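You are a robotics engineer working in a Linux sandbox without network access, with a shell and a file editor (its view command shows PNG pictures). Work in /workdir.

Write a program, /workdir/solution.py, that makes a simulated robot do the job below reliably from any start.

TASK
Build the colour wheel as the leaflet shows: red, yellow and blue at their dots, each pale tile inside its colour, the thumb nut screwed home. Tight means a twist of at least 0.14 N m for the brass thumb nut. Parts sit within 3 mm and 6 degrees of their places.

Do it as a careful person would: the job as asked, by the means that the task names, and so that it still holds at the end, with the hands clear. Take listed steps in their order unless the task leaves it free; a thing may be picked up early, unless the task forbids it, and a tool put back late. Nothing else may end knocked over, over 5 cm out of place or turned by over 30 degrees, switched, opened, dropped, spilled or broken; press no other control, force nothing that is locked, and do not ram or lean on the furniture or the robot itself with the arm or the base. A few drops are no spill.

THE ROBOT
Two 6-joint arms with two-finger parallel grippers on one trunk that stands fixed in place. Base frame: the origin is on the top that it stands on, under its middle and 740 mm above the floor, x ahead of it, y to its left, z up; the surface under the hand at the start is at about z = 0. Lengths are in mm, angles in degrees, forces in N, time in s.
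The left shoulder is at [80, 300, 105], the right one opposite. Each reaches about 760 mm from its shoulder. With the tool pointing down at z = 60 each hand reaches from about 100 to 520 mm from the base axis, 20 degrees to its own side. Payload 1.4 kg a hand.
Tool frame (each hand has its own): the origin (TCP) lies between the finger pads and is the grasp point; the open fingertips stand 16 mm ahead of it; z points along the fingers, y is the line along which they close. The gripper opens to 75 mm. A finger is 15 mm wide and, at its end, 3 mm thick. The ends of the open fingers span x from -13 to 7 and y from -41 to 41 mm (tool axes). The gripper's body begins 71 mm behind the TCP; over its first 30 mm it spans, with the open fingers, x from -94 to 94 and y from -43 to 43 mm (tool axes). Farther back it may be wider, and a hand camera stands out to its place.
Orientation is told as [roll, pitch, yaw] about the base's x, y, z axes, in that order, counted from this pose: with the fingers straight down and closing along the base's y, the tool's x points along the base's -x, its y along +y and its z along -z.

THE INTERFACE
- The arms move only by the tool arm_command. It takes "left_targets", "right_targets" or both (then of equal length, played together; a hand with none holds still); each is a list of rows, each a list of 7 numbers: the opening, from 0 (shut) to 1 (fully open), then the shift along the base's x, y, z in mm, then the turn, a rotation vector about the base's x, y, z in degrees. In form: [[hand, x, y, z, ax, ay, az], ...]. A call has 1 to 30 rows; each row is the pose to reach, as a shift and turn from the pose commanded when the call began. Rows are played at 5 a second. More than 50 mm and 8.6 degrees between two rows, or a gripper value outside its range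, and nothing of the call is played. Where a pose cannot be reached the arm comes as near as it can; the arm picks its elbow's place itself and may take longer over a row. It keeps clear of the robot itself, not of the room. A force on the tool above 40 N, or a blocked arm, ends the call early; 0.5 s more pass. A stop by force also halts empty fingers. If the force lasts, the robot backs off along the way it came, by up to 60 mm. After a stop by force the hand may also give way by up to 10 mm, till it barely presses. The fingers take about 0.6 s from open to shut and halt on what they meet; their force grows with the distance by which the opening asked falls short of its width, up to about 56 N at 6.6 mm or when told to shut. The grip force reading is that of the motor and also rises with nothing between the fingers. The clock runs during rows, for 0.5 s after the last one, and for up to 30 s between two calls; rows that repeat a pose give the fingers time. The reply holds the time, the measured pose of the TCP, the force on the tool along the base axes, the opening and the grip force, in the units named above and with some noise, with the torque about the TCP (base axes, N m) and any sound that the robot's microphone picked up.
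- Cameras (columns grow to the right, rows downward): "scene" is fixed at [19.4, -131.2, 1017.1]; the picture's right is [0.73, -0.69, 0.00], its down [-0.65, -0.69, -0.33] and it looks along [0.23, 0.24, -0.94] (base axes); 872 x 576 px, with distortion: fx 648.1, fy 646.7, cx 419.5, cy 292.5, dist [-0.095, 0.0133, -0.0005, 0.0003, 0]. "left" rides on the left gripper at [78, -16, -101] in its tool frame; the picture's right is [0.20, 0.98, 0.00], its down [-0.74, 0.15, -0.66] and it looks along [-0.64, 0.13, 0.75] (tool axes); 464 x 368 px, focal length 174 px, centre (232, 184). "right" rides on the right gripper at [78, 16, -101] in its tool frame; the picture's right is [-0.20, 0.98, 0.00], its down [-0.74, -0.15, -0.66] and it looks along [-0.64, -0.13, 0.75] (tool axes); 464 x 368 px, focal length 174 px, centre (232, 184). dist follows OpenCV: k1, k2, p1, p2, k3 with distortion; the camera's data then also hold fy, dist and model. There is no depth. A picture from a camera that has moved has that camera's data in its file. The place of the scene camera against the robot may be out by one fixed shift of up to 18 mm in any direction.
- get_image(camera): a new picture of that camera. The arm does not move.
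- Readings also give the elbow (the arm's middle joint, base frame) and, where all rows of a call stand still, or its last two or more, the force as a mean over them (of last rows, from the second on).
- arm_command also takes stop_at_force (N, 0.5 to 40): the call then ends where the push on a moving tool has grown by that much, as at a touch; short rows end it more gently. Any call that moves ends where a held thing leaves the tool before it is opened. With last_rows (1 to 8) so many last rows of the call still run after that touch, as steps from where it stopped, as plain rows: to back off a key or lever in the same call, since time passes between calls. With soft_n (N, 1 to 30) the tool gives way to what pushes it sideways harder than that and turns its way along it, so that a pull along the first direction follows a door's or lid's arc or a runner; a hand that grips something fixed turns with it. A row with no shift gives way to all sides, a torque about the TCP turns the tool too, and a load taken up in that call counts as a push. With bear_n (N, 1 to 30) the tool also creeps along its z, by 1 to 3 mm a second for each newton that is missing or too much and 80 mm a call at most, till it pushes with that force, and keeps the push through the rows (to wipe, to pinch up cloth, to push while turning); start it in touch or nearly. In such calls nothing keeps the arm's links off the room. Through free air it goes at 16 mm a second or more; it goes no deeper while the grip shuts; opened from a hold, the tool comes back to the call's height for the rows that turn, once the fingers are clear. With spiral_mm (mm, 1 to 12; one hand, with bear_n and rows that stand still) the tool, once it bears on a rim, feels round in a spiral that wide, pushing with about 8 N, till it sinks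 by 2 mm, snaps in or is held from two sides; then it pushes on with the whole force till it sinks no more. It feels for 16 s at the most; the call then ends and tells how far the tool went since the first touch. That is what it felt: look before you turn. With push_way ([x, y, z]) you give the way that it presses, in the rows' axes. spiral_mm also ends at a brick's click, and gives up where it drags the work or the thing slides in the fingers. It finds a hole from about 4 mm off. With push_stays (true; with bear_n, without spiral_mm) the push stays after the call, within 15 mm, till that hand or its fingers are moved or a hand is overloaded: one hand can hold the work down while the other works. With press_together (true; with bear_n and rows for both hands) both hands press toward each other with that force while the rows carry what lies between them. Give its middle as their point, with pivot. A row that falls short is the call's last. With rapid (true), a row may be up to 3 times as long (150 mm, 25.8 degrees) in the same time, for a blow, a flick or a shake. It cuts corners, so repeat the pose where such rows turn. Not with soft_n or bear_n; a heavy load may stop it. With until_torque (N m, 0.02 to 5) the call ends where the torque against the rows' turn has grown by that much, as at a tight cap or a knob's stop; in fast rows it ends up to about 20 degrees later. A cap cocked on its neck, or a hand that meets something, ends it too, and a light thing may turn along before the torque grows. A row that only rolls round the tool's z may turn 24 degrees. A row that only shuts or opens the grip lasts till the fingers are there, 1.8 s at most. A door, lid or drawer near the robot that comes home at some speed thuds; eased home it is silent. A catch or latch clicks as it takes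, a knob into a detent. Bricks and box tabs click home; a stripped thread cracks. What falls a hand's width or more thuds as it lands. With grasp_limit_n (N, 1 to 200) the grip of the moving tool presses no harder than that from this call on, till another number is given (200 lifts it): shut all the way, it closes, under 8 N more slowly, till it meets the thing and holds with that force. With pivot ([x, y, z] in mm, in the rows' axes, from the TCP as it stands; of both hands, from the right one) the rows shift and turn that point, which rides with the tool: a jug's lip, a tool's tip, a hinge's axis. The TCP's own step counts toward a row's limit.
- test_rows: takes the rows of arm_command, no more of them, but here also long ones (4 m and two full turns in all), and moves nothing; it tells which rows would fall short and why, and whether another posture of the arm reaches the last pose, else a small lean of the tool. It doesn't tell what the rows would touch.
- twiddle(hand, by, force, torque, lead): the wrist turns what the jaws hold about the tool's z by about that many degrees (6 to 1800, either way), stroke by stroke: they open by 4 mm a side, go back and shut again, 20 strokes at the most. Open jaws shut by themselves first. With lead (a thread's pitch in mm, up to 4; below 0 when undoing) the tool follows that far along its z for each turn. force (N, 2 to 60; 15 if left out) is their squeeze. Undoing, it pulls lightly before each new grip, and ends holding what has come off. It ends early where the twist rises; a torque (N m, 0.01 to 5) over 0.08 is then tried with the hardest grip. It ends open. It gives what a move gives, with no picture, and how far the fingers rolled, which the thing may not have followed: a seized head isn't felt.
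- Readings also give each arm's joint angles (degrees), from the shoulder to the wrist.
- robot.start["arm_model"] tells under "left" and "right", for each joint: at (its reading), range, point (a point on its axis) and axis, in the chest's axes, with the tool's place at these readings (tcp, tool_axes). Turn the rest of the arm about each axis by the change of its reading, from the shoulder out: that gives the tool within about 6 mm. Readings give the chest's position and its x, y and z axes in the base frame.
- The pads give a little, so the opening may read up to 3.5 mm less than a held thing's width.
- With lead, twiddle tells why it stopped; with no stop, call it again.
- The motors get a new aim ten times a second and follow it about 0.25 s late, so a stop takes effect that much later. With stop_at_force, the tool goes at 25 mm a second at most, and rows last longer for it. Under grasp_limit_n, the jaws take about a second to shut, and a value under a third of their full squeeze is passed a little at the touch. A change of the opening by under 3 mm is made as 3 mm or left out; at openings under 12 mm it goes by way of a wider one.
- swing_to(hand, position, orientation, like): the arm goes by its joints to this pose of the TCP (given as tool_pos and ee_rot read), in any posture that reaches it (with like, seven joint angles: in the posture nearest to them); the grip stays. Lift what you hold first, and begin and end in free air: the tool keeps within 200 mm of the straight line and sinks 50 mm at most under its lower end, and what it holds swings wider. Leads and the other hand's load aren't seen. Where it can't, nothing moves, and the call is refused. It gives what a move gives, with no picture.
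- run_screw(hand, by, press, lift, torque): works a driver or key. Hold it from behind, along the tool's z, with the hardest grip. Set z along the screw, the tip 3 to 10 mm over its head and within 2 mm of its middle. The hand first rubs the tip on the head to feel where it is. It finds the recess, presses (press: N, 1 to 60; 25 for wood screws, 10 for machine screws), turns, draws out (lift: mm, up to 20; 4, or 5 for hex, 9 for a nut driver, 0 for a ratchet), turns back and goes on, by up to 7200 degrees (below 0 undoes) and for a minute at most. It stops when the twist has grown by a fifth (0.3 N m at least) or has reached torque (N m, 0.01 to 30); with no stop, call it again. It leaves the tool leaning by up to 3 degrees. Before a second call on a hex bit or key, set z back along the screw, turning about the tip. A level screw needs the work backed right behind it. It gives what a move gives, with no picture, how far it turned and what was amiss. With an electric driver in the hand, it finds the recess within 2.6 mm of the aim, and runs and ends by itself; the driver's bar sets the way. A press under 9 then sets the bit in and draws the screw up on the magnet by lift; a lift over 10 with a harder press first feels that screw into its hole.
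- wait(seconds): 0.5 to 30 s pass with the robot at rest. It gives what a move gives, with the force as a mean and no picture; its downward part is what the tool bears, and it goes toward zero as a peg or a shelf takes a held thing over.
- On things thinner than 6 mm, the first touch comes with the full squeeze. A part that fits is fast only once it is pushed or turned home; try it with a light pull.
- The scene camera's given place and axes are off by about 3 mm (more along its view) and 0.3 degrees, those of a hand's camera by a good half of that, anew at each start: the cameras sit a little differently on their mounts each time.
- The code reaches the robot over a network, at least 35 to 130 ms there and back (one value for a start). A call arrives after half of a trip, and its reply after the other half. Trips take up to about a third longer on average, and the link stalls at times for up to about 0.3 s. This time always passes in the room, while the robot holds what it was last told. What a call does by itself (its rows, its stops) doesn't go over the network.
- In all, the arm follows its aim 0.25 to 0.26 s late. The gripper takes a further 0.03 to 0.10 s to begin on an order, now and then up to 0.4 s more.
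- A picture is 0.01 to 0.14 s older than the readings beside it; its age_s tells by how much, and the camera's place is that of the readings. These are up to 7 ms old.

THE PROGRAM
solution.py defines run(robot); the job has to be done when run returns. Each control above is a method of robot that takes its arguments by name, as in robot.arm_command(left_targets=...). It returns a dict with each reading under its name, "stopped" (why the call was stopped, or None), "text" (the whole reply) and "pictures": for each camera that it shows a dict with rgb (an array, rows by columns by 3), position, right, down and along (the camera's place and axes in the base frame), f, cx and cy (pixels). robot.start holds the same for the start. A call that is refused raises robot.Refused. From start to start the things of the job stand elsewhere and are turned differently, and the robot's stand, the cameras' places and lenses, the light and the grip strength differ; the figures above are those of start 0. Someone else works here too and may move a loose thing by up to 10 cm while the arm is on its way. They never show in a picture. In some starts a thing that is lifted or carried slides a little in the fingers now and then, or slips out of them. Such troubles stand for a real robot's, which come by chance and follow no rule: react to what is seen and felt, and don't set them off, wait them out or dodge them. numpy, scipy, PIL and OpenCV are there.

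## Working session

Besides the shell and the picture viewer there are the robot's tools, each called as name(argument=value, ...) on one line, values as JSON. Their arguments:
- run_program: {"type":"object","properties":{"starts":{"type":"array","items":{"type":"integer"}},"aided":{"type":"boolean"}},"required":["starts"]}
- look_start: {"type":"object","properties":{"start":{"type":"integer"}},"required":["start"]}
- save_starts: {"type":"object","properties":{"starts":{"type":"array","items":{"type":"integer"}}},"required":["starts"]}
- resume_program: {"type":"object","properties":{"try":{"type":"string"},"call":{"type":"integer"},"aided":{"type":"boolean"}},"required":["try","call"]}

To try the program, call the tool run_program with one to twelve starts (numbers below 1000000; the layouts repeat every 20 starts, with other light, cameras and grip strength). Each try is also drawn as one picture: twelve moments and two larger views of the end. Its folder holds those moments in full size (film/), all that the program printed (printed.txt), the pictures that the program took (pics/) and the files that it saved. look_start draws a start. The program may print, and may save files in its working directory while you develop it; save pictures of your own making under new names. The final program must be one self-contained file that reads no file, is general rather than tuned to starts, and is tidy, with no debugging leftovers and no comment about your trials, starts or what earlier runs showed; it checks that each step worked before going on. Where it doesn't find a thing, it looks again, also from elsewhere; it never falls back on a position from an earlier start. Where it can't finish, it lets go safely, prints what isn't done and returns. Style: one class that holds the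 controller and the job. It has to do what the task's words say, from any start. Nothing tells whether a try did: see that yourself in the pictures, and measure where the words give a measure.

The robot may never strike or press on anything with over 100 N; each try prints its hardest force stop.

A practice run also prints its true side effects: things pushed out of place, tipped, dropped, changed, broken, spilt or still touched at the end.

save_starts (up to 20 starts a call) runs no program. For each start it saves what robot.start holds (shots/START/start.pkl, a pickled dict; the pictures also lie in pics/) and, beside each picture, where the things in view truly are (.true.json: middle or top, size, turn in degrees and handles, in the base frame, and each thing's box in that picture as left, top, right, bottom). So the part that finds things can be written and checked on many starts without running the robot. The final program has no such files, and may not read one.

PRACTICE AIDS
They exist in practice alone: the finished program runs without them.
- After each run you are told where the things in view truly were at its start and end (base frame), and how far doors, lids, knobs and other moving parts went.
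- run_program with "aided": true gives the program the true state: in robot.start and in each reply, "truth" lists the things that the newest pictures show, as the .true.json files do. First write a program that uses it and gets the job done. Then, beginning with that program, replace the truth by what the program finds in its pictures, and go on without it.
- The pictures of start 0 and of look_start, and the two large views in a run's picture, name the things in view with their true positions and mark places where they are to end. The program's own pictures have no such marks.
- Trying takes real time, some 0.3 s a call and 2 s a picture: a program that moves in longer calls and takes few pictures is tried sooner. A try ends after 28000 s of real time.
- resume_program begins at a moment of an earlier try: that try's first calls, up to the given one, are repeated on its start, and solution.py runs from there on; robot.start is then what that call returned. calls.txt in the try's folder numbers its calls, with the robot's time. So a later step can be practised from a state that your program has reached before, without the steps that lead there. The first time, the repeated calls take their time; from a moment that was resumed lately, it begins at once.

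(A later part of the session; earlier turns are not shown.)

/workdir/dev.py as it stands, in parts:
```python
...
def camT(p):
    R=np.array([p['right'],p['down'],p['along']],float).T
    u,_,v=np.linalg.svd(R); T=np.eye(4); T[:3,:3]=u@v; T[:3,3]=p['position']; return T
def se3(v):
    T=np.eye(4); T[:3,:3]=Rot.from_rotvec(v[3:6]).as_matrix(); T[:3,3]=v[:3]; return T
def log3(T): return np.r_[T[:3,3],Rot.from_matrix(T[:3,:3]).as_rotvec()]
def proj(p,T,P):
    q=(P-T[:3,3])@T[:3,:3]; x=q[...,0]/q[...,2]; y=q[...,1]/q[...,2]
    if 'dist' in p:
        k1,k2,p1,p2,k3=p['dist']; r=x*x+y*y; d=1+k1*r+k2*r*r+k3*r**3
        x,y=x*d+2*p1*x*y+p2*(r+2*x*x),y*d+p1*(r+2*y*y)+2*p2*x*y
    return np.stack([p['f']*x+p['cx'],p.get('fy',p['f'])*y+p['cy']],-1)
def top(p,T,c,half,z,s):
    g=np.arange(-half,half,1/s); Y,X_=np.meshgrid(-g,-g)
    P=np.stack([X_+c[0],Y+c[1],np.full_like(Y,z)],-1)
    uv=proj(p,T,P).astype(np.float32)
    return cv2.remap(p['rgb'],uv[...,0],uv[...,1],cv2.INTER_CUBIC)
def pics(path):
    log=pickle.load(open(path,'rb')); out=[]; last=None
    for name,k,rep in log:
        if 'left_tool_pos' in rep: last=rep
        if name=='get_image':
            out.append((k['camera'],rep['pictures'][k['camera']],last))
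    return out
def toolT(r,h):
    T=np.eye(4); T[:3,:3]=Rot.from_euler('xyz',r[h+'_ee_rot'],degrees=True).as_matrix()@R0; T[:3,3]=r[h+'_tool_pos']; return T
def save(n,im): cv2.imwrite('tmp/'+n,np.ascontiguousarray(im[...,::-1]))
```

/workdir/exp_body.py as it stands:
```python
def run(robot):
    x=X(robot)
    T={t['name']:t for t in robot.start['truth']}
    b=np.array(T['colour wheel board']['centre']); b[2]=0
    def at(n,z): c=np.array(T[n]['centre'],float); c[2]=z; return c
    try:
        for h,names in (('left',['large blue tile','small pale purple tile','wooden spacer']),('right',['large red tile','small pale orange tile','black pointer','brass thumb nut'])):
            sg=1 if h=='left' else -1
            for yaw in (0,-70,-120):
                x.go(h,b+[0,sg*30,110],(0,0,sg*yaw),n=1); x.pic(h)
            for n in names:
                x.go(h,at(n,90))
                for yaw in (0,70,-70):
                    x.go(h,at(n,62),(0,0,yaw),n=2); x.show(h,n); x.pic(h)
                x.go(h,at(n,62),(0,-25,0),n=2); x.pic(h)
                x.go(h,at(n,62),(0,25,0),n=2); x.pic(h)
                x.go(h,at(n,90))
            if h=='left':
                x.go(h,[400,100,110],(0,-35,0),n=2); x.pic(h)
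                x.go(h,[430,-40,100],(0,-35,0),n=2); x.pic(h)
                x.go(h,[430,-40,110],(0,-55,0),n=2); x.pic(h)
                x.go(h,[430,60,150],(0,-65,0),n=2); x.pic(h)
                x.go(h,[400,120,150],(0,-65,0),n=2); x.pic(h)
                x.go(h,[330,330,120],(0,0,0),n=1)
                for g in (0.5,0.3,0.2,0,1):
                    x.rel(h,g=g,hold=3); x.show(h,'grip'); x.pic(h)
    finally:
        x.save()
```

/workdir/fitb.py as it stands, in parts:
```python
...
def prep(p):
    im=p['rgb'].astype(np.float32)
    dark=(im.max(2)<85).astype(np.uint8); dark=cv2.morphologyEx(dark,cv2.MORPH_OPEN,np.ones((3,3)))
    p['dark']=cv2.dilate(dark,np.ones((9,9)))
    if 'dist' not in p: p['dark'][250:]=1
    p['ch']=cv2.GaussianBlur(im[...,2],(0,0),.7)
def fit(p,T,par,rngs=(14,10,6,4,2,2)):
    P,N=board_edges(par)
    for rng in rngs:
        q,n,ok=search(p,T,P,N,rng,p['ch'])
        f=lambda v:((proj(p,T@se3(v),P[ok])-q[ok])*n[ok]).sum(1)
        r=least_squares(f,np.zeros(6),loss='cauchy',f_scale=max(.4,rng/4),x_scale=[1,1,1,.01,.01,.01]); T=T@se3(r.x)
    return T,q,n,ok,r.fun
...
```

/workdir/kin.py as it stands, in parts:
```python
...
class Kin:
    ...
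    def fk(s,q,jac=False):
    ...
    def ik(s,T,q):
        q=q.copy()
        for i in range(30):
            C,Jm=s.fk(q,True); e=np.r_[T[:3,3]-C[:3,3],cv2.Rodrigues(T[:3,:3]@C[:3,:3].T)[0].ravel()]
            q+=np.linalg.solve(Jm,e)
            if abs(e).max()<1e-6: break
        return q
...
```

```bash
cd /workdir; ls -d runs/*; ls -la --time-style=full-iso runs/*start6 runs/*start13
```

```text
runs/002_start17
runs/003_start0
runs/004_start13
runs/004_start6
runs/004_start13:
total 30256
drwxr-xr-x 4 agent agent     4096 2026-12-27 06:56:12.778762806 +0000 .
drwxr-xr-x 6 agent agent     4096 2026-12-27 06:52:55.450771668 +0000 ..
-rw-r--r-- 1 agent agent     3461 1970-01-01 00:00:00.000000000 +0000 calls.txt
drwxr-xr-x 2 agent agent     4096 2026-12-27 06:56:12.766762806 +0000 film
-rw-r--r-- 1 agent agent  1653347 1970-01-01 00:00:00.000000000 +0000 film.png
-rw-r--r-- 1 agent agent 29292816 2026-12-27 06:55:54.282763637 +0000 log.pkl
drwxr-xr-x 2 agent agent     4096 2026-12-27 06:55:53.437179066 +0000 pics
-rw-r--r-- 1 agent agent     4107 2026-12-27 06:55:46.666763979 +0000 printed.txt
-rw-r--r-- 1 agent agent     2923 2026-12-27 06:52:55.457194738 +0000 solution.py

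runs/004_start6:
total 30192
drwxr-xr-x 4 agent agent     4096 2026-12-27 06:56:13.782762761 +0000 .
drwxr-xr-x 6 agent agent     4096 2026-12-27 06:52:55.450771668 +0000 ..
-rw-r--r-- 1 agent agent     3459 1970-01-01 00:00:00.000000000 +0000 calls.txt
drwxr-xr-x 2 agent agent     4096 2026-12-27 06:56:13.770762761 +0000 film
-rw-r--r-- 1 agent agent  1591313 1970-01-01 00:00:00.000000000 +0000 film.png
-rw-r--r-- 1 agent agent 29293369 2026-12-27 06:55:53.942763652 +0000 log.pkl
drwxr-xr-x 2 agent agent     4096 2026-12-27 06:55:52.957497974 +0000 pics
-rw-r--r-- 1 agent agent     4081 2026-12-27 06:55:45.764531121 +0000 printed.txt
-rw-r--r-- 1 agent agent     2923 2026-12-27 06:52:55.051810014 +0000 solution.py
```

```bash
cd /workdir; df -h /workdir | tail -1; python3 -c "
from dev import *
P=pics('runs/004_start6/log.pkl')
print(len(P))
def crop(i): return cv2.resize(P[i][1]['rgb'][60:230,130:330],None,fx=2,fy=2,interpolation=cv2.INTER_CUBIC)
idx=[3,7,8,12,13,16,17,36,41,42,44,45,46,49,50,26]
save('a.png',np.vstack([np.hstack([crop(i) for i in idx[k:k+4]]) for k in range(0,16,4)]))
save('b.png',np.vstack([np.hstack([P[i][1]['rgb'] for i in r]) for r in ([18,19,20],[21,22,25])]))
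"
```

```text
/dev/vda        252G  1.6G   80G   2% /
51
```

View /workdir/tmp/a.png

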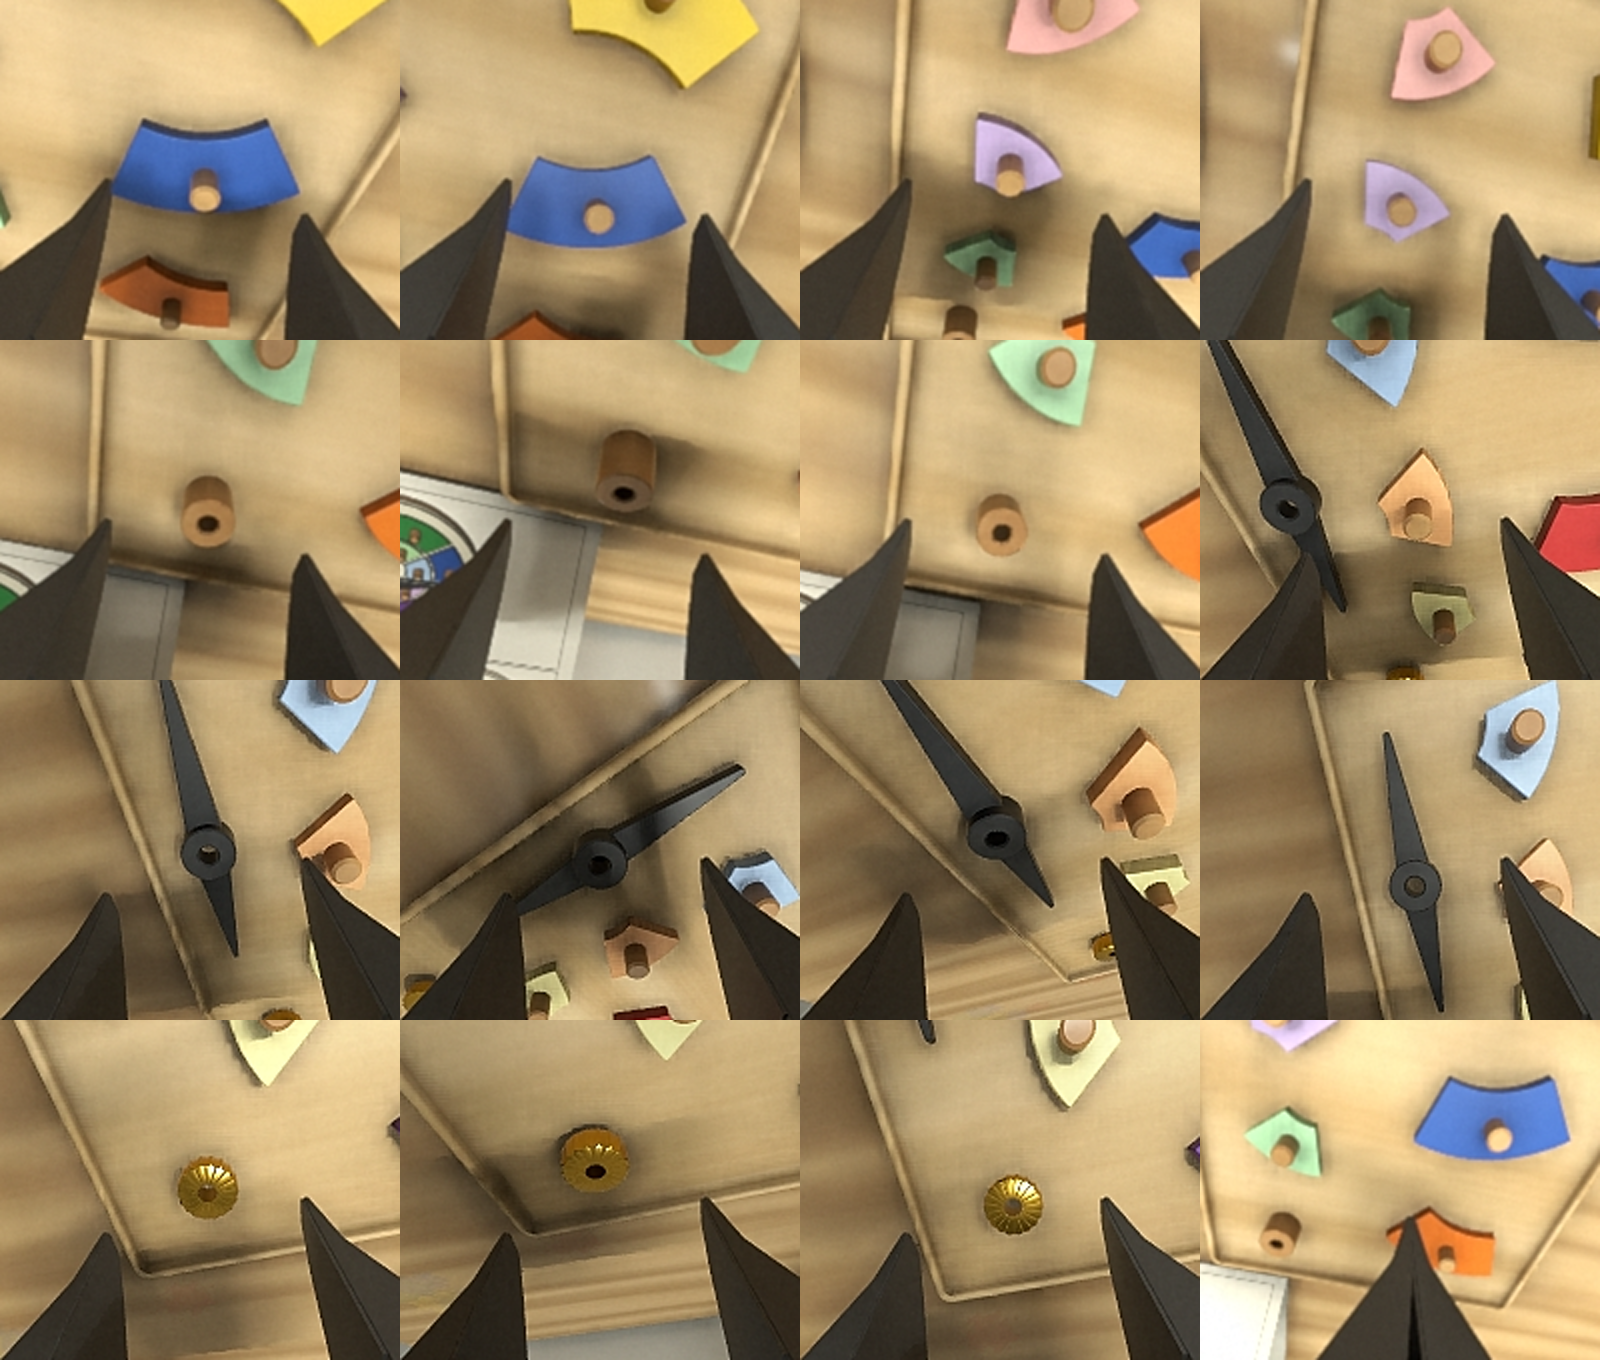

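View /workdir/tmp/b.png

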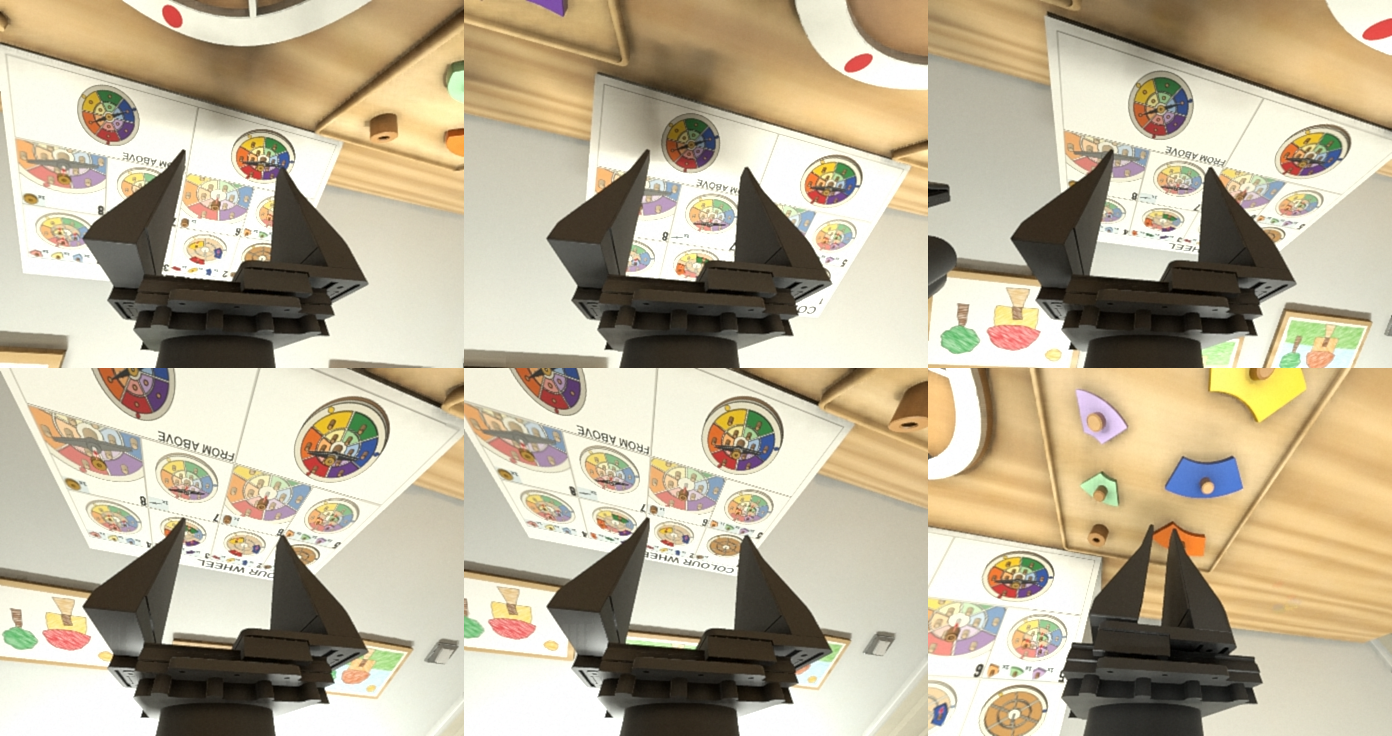

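```bash
cd /workdir; cat > geo.py <<'EOF'
"""dev: calibrate from board views then bundle-fit part dimensions"""
from kin import *
import fitb, json, sys
ZL=14.
def calibrate(path,start_no):
    log=pickle.load(open(path,'rb')); st=log[0][2]; L=pics(path)
    tr={t['name']:t for t in st['truth']}; b=tr['colour wheel board']
    B=se3([*b['centre'][:2],ZL,0,0,np.radians(b['yaw']+90)]); par=np.array([116,98,58,54,22,4.]); out={}
    for h,p,r in L: p['cx']-=.5; p['cy']-=.5
    for h in ('left','right'):
        K=Kin(st,h); X0=np.linalg.inv(toolT(st,h))@camT(st['pictures'][h]); V=[(p,r) for hh,p,r in L if hh==h]; D=[]
        for p,r in V[:3]:
            fitb.prep(p); Tn=camT(p); To=toolT(r,h); best=None
            for rx in (-4,0,4):
              for ry in (-4,0,4):
                E=se3(np.r_[To[:3,3],0,0,0])@se3(np.radians([0,0,0,rx,ry,0]))@se3(np.r_[-To[:3,3],0,0,0])
                T,q,n,ok,res=fitb.fit(p,np.linalg.inv(B)@E@Tn,par); sc=(abs(res)<.7).sum()
                if best is None or sc>best[0]: best=(sc,T)
            D.append((B@best[1],K.ik(Tn@np.linalg.inv(X0),K.q(r)))); print(h,best[0],end='; ')
        model=lambda v,q: se3(np.r_[v[12:15],0,0,0])@K.fk(q+np.radians(v[:6]))@X0@se3(np.r_[v[6:9],np.radians(v[9:12])])
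        def res(v):
            o=[]
            for T,q in D:
                P=model(v,q); o.append(np.r_[T[:3,3]-P[:3,3],np.degrees(log3(T@np.linalg.inv(P))[3:])]/[.7,.7,.3,.08,.08,.15])
            return np.r_[np.concatenate(o),v[:6]/[.6,.6,.6,4,3,2],v[6:9]/1.5,v[9:12]/.15,v[12:]/20]
        r=least_squares(res,np.zeros(15)); print(r.x,r.cost)
        out[h]=[(p,model(r.x,K.ik(camT(p)@np.linalg.inv(X0),K.q(rr))),rr) for p,rr in V]
    return out,tr
if __name__=='__main__':
    R={n:calibrate(f'runs/004_start{n}/log.pkl',n) for n in (6,13)}
    pickle.dump(R,open('tmp/cal.pkl','wb'))
EOF
python3 geo.py; python3 -c "
from dev import *
R=pickle.load(open('tmp/cal.pkl','rb'))
o,tr=R[13]; o6,tr6=R[6]
ims=[]
def t(o,tr,h,i,n,z,half,s):
    p,T,r=o[h][i]; im=top(p,T,tr[n]['centre'],half,z,s).copy(); c=im.shape[0]//2
    for k in range(-50,51,10): cv2.line(im,(c+k*s,0),(c+k*s,8),(255,0,0)); cv2.line(im,(0,c+k*s),(8,c+k*s),(255,0,0))
    cv2.circle(im,(c,c),2,(0,255,255),-1); return im
r1=[t(o6,tr6,'right',7,'large red tile',12,50,4),t(o6,tr6,'right',12,'small pale orange tile',12,25,8),t(o6,tr6,'left',17,'wooden spacer',28,25,8),t(o6,tr6,'right',22,'brass thumb nut',18,25,8)]
r2=[t(o6,tr6,'right',17,'black pointer',12,100,2),t(o6,tr6,'right',17,'black pointer',18,25,8),t(o6,tr6,'right',14,'black pointer',18,25,8),t(o6,tr6,'right',21,'brass thumb nut',18,25,8)]
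save('a.png',np.vstack([np.hstack(r1),np.hstack(r2)]))
"
```

```text
left 585; left 595; left 573; [-0.14  0.07  0.03 -1.56  0.64  2.58 -1.37 -0.17 -0.07 -0.14 -0.15 -0.11 -9.77  0.07 -6.71] 6.456390745736104
right 552; right 441; right 380; [-0.07  0.59  0.11  2.09  2.49  1.02 -0.16  1.15  1.05  0.31  0.11  0.12  4.31  1.96 -6.65] 11.396270383933683
left 660; left 612; left 667; [ 0.29 -0.26  0.19  3.2   0.61 -0.41  0.82  0.87  0.78  0.12 -0.07 -0.09 15.66 -0.14 -7.77] 15.20990546095674
right 649; right 656; right 639; [ 0.17 -0.16  0.14  2.29  1.01  0.54 -0.54  0.36  0.36  0.1   0.11  0.12  9.06 -0.4  -9.39] 14.952718767472353
```

View /workdir/tmp/a.png

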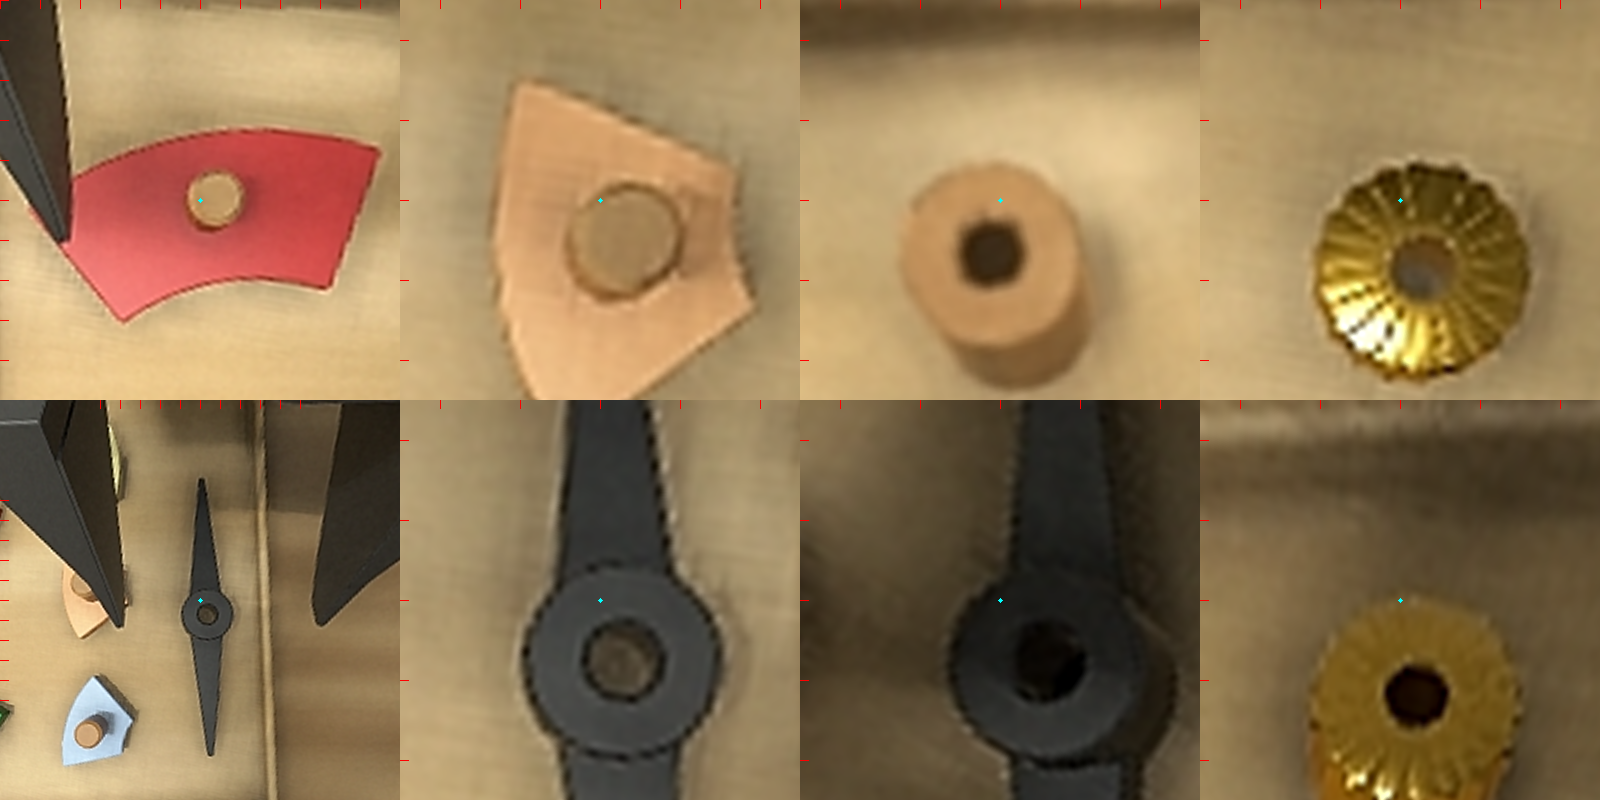

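```bash
cd /workdir; cat > bundle.py <<'EOF'
from dev import *
np.set_printoptions(precision=2,suppress=True,linewidth=170)
R=pickle.load(open('tmp/cal.pkl','rb'))
def arc(r,a0,a1,n,s=1):
    a=np.linspace(a0,a1,n); u=np.c_[np.cos(a),np.sin(a)]; return u*r,u*s
def sector(r0,r1,d,k,n):
    P=[];N=[]
    for r,s,m in ((r1,1,n[0]),(r0,-1,n[1])):
        a=np.pi/6-np.arcsin((d+1.5)/r); p,u=arc(r,-a,a,m,s); P.append(p);N.append(u)
    for s in (1,-1):
        u=np.array([np.cos(np.pi/6),s*.5]); v=np.array([-.5,s*np.cos(np.pi/6)])
        P.append(np.linspace(r0+1.5,r1-1.5,n[2])[:,None]*u-d*v); N.append(np.tile(v,(n[2],1)))
    return np.vstack(P)-[k,0],np.vstack(N)
def blade(w0,w1,L):
    x=np.linspace(15,70,14); P=[];N=[]
    for sx in (1,-1):
        for sy in (1,-1):
            P.append(np.c_[sx*x,sy*(w0+(w1-w0)*x/72)]); n=np.array([sx*(w0-w1)/72,sy]); N.append(np.tile(n/np.linalg.norm(n),(14,1)))
    return np.vstack(P),np.vstack(N)
def z3(p,z): return np.c_[p,np.full(len(p),z)]
def edges(kind,g,eye):
    P=[];D=[];V=[]
    def add(p,n,z,vis): P.append(z3(p,z)); D.append(z3(np.c_[-n[:,1],n[:,0]],0)); V.append(vis&np.ones(len(p),bool))
    if kind=='L': o=sector(g['L0'],g['L1'],g['Ld'],g['Lk'],(30,18,12)); z0,z1=0,g['th']; cyl=(g['kr'],g['th'],27,0,g['kt'])
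    if kind=='S': o=sector(g['S0'],g['S1'],g['Sd'],g['Sk'],(18,7,10)); z0,z1=0,g['th']; cyl=(g['kr'],g['th'],27,0,g['kt'])
    if kind=='P': o=blade(g['w0'],g['w1'],72); z0,z1=g['pz0'],g['pz1']; cyl=(g['pr'],0,14,g['ph'],g['pr'])
    if kind=='T': o=None; cyl=(g['sr'],0,24,g['sh'],g['sr'])
    if kind=='N': o=None; cyl=(g['nr'],0,14,g['nh'],g['nt'])
    r,c0,c1,hole,rt=cyl
    if o is not None:
        p,n=o
        for z,face in ((z1,True),(z0,((eye[:2]-p)*n).sum(1)>25)):
            d=(eye[:2]-p)*(c1-z)/(eye[2]-z); t=np.clip(-(p*d).sum(1)/(d*d).sum(1),0,1)
            add(p,n,z,face&(np.linalg.norm(p+t[:,None]*d,axis=1)>r+2))
    p,n=arc(1,0,2*np.pi*23/24,24)
    add(p*rt,n,c1,True); add(p*r,n,c0,(n@eye[:2]>25)&(kind!='P'))
    if hole: add(p[::2]*hole,n[::2],c1,True)
    e=np.linalg.norm(eye[:2]); a=np.arctan2(eye[1],eye[0])
    for s in (1,-1):
        b=a+s*np.arccos(min(1,r/e)); zz=np.linspace(c0+2,c1-2,6)
        P.append(np.c_[np.tile([r*np.cos(b),r*np.sin(b)],(6,1)),zz]); D.append(np.tile([0,0,1.],(6,1))); V.append(np.full(6,e>50 and kind!='P'))
    return np.vstack(P),np.vstack(D),np.concatenate(V)
def search(p,T,P,D,rng):
    uv=proj(p,T,P); t=proj(p,T,P+D*.3)-uv; t/=np.linalg.norm(t,axis=1)[:,None]; n=np.c_[t[:,1],-t[:,0]]
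    s=np.arange(-rng-1,rng+1.01,.5)
    q=uv[:,None,None]+n[:,None,None]*s[None,:,None,None]+t[:,None,None]*np.array([-1,0,1])[None,None,:,None]
    pr=np.stack([map_coordinates(p['sm'][...,c],[q[...,1],q[...,0]],order=1,cval=np.nan).mean(2) for c in range(3)],-1)
    g=np.nan_to_num(np.linalg.norm(pr[:,:-2]-pr[:,2:],axis=2)); s=s[1:-1]
    pk=(g[:,1:-1]>=g[:,:-2])&(g[:,1:-1]>=g[:,2:])
    k=np.argmax(np.minimum(g[:,1:-1],40)*pk*np.exp(-.5*(s[1:-1]/rng)**2),1)+1; i=np.arange(len(k)); a,b,c=g[i,k-1],g[i,k],g[i,k+1]
    off=s[k]+.5*np.clip((a-c)/(2*(a-2*b+c)-1e-9),-1,1)
    return uv+n*off[:,None],n,(b>6)&(b>=a)&(b>=c)&np.isfinite(pr).all((1,2))
G=dict(L0=58.6,L1=97.4,Ld=2.6,Lk=78,S0=22.6,S1=53.4,Sd=2.6,Sk=38,th=9,kr=7,kt=6.3,w0=8,w1=1,pz0=4,pz1=10,pr=13,ph=5,sr=12,sh=4.5,nr=14,nh=4.3,nt=13.5)
items=[]
for sn,(o,tr) in R.items():
    for h,names in (('left',[('large blue tile','L'),('small pale purple tile','S'),('wooden spacer','T')]),('right',[('large red tile','L'),('small pale orange tile','S'),('black pointer','P'),('brass thumb nut','N')])):
        for j,(n,kind) in enumerate(names):
            if sn==13 and kind=='P': continue
            c=np.array(tr[n]['centre'],float); yaw=np.radians(tr[n]['yaw']+90)
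            c[:2]+={'L':3.3,'S':1,'P':0,'T':0,'N':0}[kind]*np.array([np.cos(yaw),np.sin(yaw)])
            V=[]
            for p,T,r in o[h][3+5*j:8+5*j]:
                p['sm']=cv2.GaussianBlur(p['rgb'].astype(np.float32),(0,0),.6); V.append([p,T,np.zeros(2)])
            items.append(dict(kind=kind,arm=(sn,h),x=np.array([c[0],c[1],yaw]),V=V))
arms=sorted({i['arm'] for i in items}); dz={a:7. for a in arms}
def rel(it,v,x,z,d): return np.linalg.inv(se3([x[0]+d[0],x[1]+d[1],4-z,0,0,x[2]]))@v[1]
for it in items:
    for v in it['V']:
        p=v[0]; gx=cv2.Sobel(p['sm'],-1,1,0); gy=cv2.Sobel(p['sm'],-1,0,1); mag=np.minimum(np.sqrt((gx**2+gy**2).sum(2)),120); best=(-1,0)
        for dx in np.arange(-9,9.1,1):
            for dy in np.arange(-9,9.1,1):
                T=rel(it,v,it['x'],7,(dx,dy)); P,D,vis=edges(it['kind'],G,T[:3,3]); uv=proj(p,T,P[vis])
                sc=map_coordinates(mag,[uv[:,1],uv[:,0]],order=1).mean()
                if sc>best[0]: best=(sc,np.array([dx,dy]))
        v[2]=best[1]
    m=np.median([v[2] for v in it['V']],0); it['x'][:2]+=m
    for v in it['V']: v[2]=np.where(abs(v[2]-m)<4,v[2]-m,0)
    print(it['kind'],it['arm'],m,np.array([v[2] for v in it['V']]).ravel())
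keys=list(G); g0=np.array([G[k] for k in keys],float)
x=np.r_[g0,[7]*len(arms),np.concatenate([np.r_[it['x'],np.ravel([v[2] for v in it['V']])] for it in items])]
def unpack(x):
    g=dict(zip(keys,x)); o=len(keys)+len(arms)
    for i,it in enumerate(items):
        y=x[o+13*i:o+13*i+13]
        for j,v in enumerate(it['V']): yield g,it,v,rel(it,v,y[:3],x[len(keys)+arms.index(it['arm'])],y[3+2*j:5+2*j]),y[3+2*j:5+2*j]
for rng in (3,2,1.5,1.5):
    obs=[]
    for g,it,v,T,d in unpack(x):
        P,D,vis=edges(it['kind'],g,T[:3,3]); q,n,ok=search(v[0],T,P,D,rng); obs.append((q,n,ok&vis))
    def f(x):
        o=[]
        for (g,it,v,T,d),(q,n,ok) in zip(unpack(x),obs):
            P,D,vis=edges(it['kind'],g,T[:3,3]); e=((proj(v[0],T,P[ok])-q[ok])*n[ok]).sum(1)/.4
            o.append(np.sign(e)*np.sqrt(np.log1p(e*e))); o.append(d/.7)
        return np.r_[np.concatenate(o),(x[:len(keys)]-g0)/3]
    r=least_squares(f,x,x_scale='jac',max_nfev=8); x=r.x
    print(r.cost,len(r.fun),{k:round(float(v),2) for k,v in zip(keys,x)},x[len(keys):len(keys)+4])
ims=[]
for (g,it,v,T,d),(q,n,ok) in zip(unpack(x),obs):
    P,D,vis=edges(it['kind'],g,T[:3,3]); uv=proj(v[0],T,P[vis]); c=proj(v[0],T,np.array([0,0,10.])).astype(int)-50
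    im=cv2.resize(v[0]['rgb'][c[1]:c[1]+100,c[0]:c[0]+100],None,fx=3,fy=3,interpolation=cv2.INTER_CUBIC)
    for u in (uv-c+.5)*3-.5: cv2.circle(im,tuple(np.round(u).astype(int)),1,(0,255,255),-1)
    ims.append(im)
save('a.png',np.vstack([np.hstack(ims[k:k+5]) for k in (0,20,25,30)]))
EOF
time python3 bundle.py
```

```text
L (6, 'left') [-4.  2.] [ 0.  0. -1.  0.  0. -1.  0.  0. -1.  0.]
S (6, 'left') [-3.  1.] [ 0. -1.  0.  0.  1. -1.  1.  0. -1.  0.]
T (6, 'left') [-2.  2.] [-1.  0.  0. -2.  0. -1.  0.  1. -2.  1.]
L (6, 'right') [-3. -3.] [ 0.  0.  0.  3.  0.  0.  2.  1. -1.  0.]
S (6, 'right') [-5. -4.] [ 0.  0.  0.  2. -1.  0.  3.  0. -1.  0.]
P (6, 'right') [-6. -3.] [ 0. -1.  0.  0. -1.  0.  2.  0. -1.  0.]
N (6, 'right') [-5. -4.] [ 0.  1.  0.  0.  0. -2.  1.  0. -2.  0.]
L (13, 'left') [1. 1.] [-1.  1.  0.  1.  0. -1.  2.  0. -2. -1.]
S (13, 'left') [1. 1.] [ 0. -1.  1.  1.  0. -1.  3.  0. -3.  0.]
T (13, 'left') [2. 0.] [ 0.  1.  0.  0.  0. -2.  3.  0. -1.  1.]
L (13, 'right') [ 0. -2.] [-1.  0.  1.  2.  0. -1.  1.  1. -1. -1.]
S (13, 'right') [-2. -2.] [ 0. -1.  1.  0.  0. -1.  1.  0. -1.  0.]
N (13, 'right') [-1. -1.] [-1.  1.  1.  1.  0. -3.  0.  0. -1.  0.]
3730.050733005829 6226 {'L0': 58.6, 'L1': 97.4, 'Ld': 2.6, 'Lk': 78.0, 'S0': 22.6, 'S1': 53.4, 'Sd': 2.6, 'Sk': 38.0, 'th': 9.0, 'kr': 7.0, 'kt': 6.3, 'w0': 8.0, 'w1': 1.0, 'pz0': 4.0, 'pz1': 10.0, 'pr': 13.0, 'ph': 5.0, 'sr': 12.0, 'sh': 4.5, 'nr': 14.0, 'nh': 4.3, 'nt': 13.5} [7. 7. 7. 7.]
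3429.775394721158 6178 {'L0': 58.6, 'L1': 97.4, 'Ld': 2.6, 'Lk': 78.0, 'S0': 22.6, 'S1': 53.4, 'Sd': 2.6, 'Sk': 38.0, 'th': 9.0, 'kr': 7.0, 'kt': 6.3, 'w0': 8.0, 'w1': 1.0, 'pz0': 4.0, 'pz1': 10.0, 'pr': 13.0, 'ph': 5.0, 'sr': 12.0, 'sh': 4.5, 'nr': 14.0, 'nh': 4.3, 'nt': 13.5} [7. 7. 7. 7.]
3162.9335177172534 6060 {'L0': 58.6, 'L1': 97.4, 'Ld': 2.6, 'Lk': 78.0, 'S0': 22.6, 'S1': 53.4, 'Sd': 2.6, 'Sk': 38.0, 'th': 9.0, 'kr': 7.0, 'kt': 6.3, 'w0': 8.0, 'w1': 1.0, 'pz0': 4.0, 'pz1': 10.0, 'pr': 13.0, 'ph': 5.0, 'sr': 12.0, 'sh': 4.5, 'nr': 14.0, 'nh': 4.3, 'nt': 13.5} [7. 7. 7. 7.]
3162.9335177172534 6060 {'L0': 58.6, 'L1': 97.4, 'Ld': 2.6, 'Lk': 78.0, 'S0': 22.6, 'S1': 53.4, 'Sd': 2.6, 'Sk': 38.0, 'th': 9.0, 'kr': 7.0, 'kt': 6.3, 'w0': 8.0, 'w1': 1.0, 'pz0': 4.0, 'pz1': 10.0, 'pr': 13.0, 'ph': 5.0, 'sr': 12.0, 'sh': 4.5, 'nr': 14.0, 'nh': 4.3, 'nt': 13.5} [7. 7. 7. 7.]
real	0m53.046s
user	0m54.628s
sys	0m0.515s
```

View /workdir/tmp/a.png

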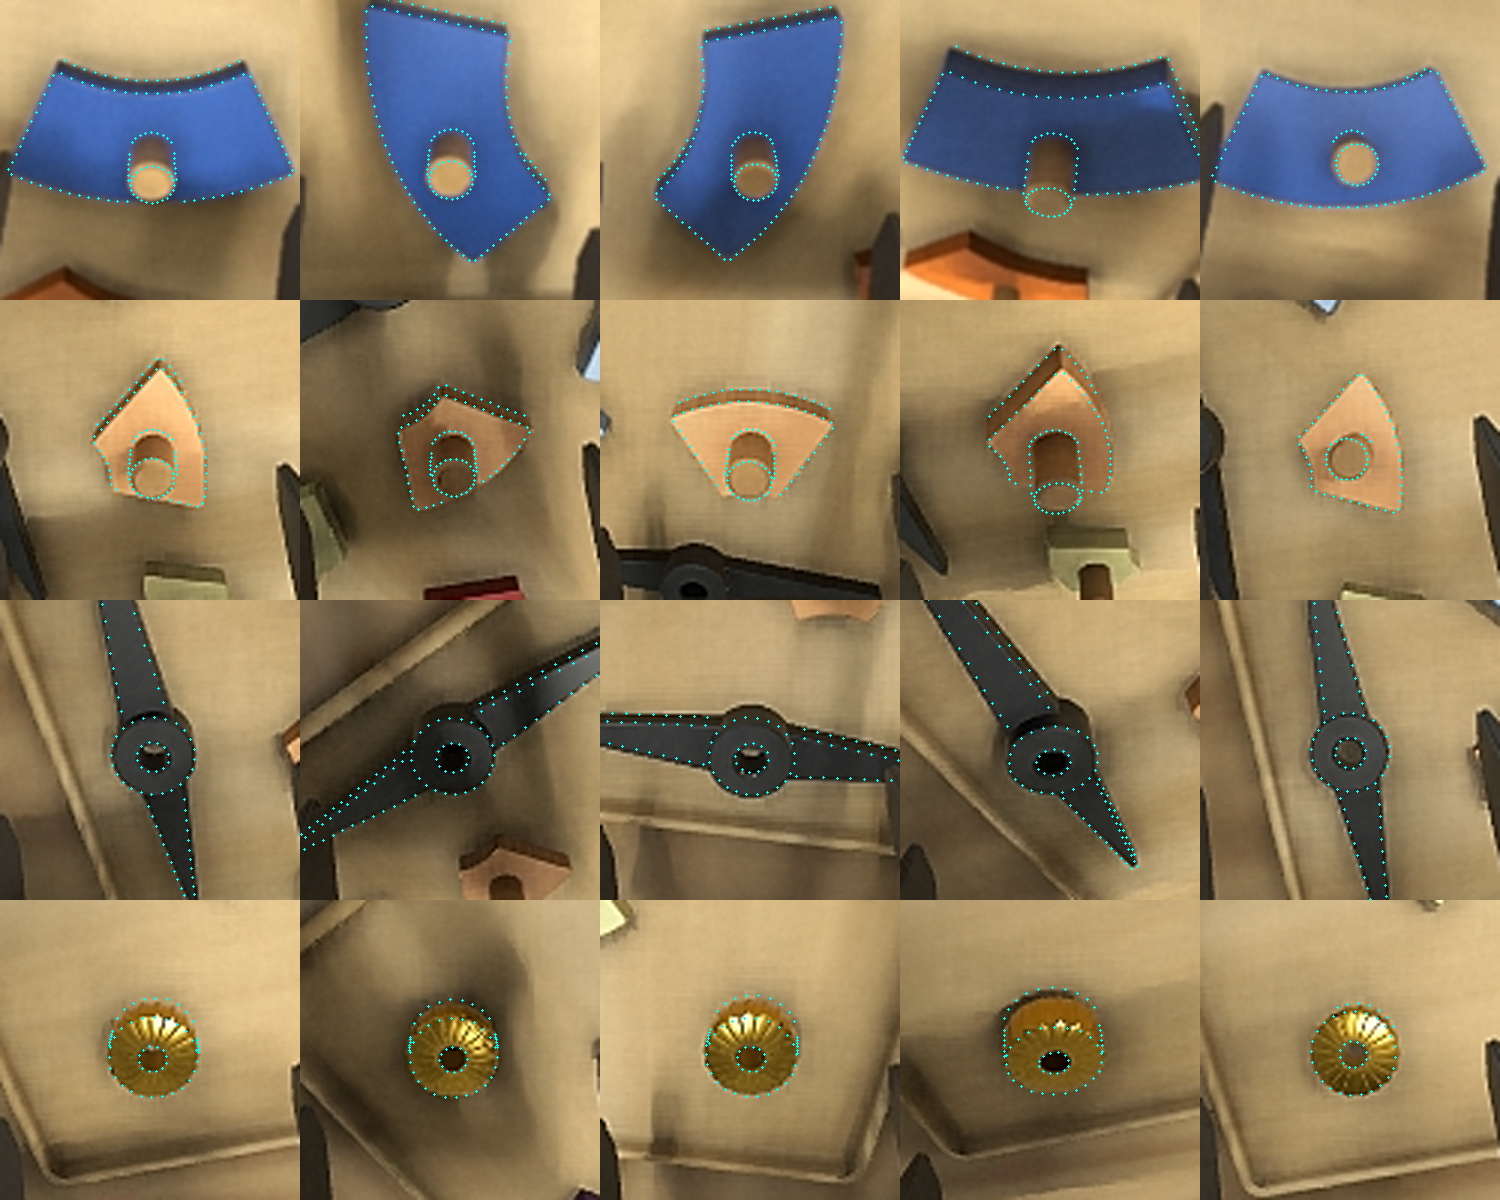

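```bash
cd /workdir; python3 - <<'EOF'
s=open('bundle.py').read()
a=s.index("    def f(x):"); b=s.index("ims=[]")
s=s[:a]+'''    def f(x):
        o=[];pr=[]
        for (g,it,v,T,d),(q,n,ok) in zip(unpack(x),obs):
            P,D,vis=edges(it['kind'],g,T[:3,3]); o.append(((proj(v[0],T,P[ok])-q[ok])*n[ok]).sum(1)/.3); pr.append(d/.7)
        return np.concatenate(o),np.r_[np.concatenate(pr),(x[:len(keys)]-g0)/3]
    e,pr=f(x); e0=np.r_[e,pr]; Jm=np.array([(np.r_[f(x+d*1e-4)]-e0)/1e-4 for d in np.eye(len(x))]).T; dx=np.zeros(len(x))
    for k in range(10):
        ee=e0+Jm@dx; w=np.r_[1/(1+ee[:len(e)]**2),np.ones(len(pr))]
        dx=-np.linalg.solve(Jm.T@(Jm*w[:,None])+1e-3*np.eye(len(x)),Jm.T@(w*e0))
    x=x+dx
    print(np.median(abs(ee))*.3,{k:round(float(v),2) for k,v in zip(keys,x)},x[len(keys):len(keys)+4])
'''+s[b:]
s=s.replace("(3,2,1.5,1.5)","(3,2,2,1.5,1.5,1.5)")
open('bundle.py','w').write(s)
EOF
time python3 bundle.py | tail -3
```

```text
0.21513236779794945 {'L0': 59.71, 'L1': 98.25, 'Ld': 3.17, 'Lk': 78.9, 'S0': 22.54, 'S1': 53.0, 'Sd': 2.63, 'Sk': 37.85, 'th': 10.35, 'kr': 6.18, 'kt': 6.54, 'w0': 9.54, 'w1': 1.5, 'pz0': 1.39, 'pz1': 8.35, 'pr': 13.09, 'ph': 5.28, 'sr': 11.86, 'sh': 4.35, 'nr': 12.75, 'nh': 4.2, 'nt': 13.67} [8.16 7.37 7.55 8.77]
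0.21379953666618232 {'L0': 59.75, 'L1': 98.31, 'Ld': 3.2, 'Lk': 78.96, 'S0': 22.54, 'S1': 52.99, 'Sd': 2.62, 'Sk': 37.84, 'th': 10.35, 'kr': 6.18, 'kt': 6.54, 'w0': 9.54, 'w1': 1.5, 'pz0': 1.44, 'pz1': 8.4, 'pr': 13.11, 'ph': 5.28, 'sr': 11.88, 'sh': 4.36, 'nr': 12.74, 'nh': 4.2, 'nt': 13.7} [8.16 7.37 7.56 8.78]
0.21424040225874563 {'L0': 59.77, 'L1': 98.3, 'Ld': 3.21, 'Lk': 78.97, 'S0': 22.55, 'S1': 53.0, 'Sd': 2.63, 'Sk': 37.85, 'th': 10.36, 'kr': 6.18, 'kt': 6.54, 'w0': 9.55, 'w1': 1.49, 'pz0': 1.4, 'pz1': 8.36, 'pr': 13.09, 'ph': 5.29, 'sr': 11.87, 'sh': 4.34, 'nr': 12.68, 'nh': 4.21, 'nt': 13.71} [8.14 7.35 7.52 8.76]
real	0m51.419s
user	0m52.314s
sys	0m0.377s
```

```bash
cd /workdir; python3 -c "
from dev import *
import json
ims=[]
for i in range(20):
    s=pickle.load(open(f'shots/{i}/start.pkl','rb'))['pictures']['scene']
    im=top(s,camT(s),(350,0),560,3,.4)[120:350].copy()
    for x in (400,450,500,550): 
        v=int((560-(x-350))*.4)-120; cv2.line(im,(0,v),(448,v),(255,0,0) if x!=500 else (0,0,255),1)
    cv2.putText(im,str(i),(5,20),0,.7,(0,0,255),2); ims.append(im)
save('a.png',np.vstack([np.hstack(ims[k:k+4]) for k in range(0,20,4)]))
R=pickle.load(open('tmp/cal.pkl','rb')); p,T,r=R[6][0]['left'][18]; T=T.copy(); T[2,3]+=8
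def ray(u,v): return T[:3,:3]@np.array([(u-p['cx'])/p['f'],(v-p['cy'])/p['f'],1])
def hit(u,v,z): d=ray(u,v); return T[:3,3]+d*(z-T[2,3])/d[2]
a=hit(0,45,2); b=hit(341,143,2); print(a,b,np.linalg.norm(a-b))
e=(b-a)/np.linalg.norm(b-a); d=ray(23,273); c=T[:3,3]+d*((a-T[:3,3])@e)/(d@e); print(c,np.linalg.norm(c-a),np.degrees(np.arctan2(c[2],np.linalg.norm((c-a)[:2]))))
"
```

```text
[ 479.39096137 -163.32105777    2.        ] [485.80573594 272.16984152   2.        ] 435.5381415033738
[ 630.7485981  -165.55055355  273.77880603] 311.09134390943314 61.061512991269325
```

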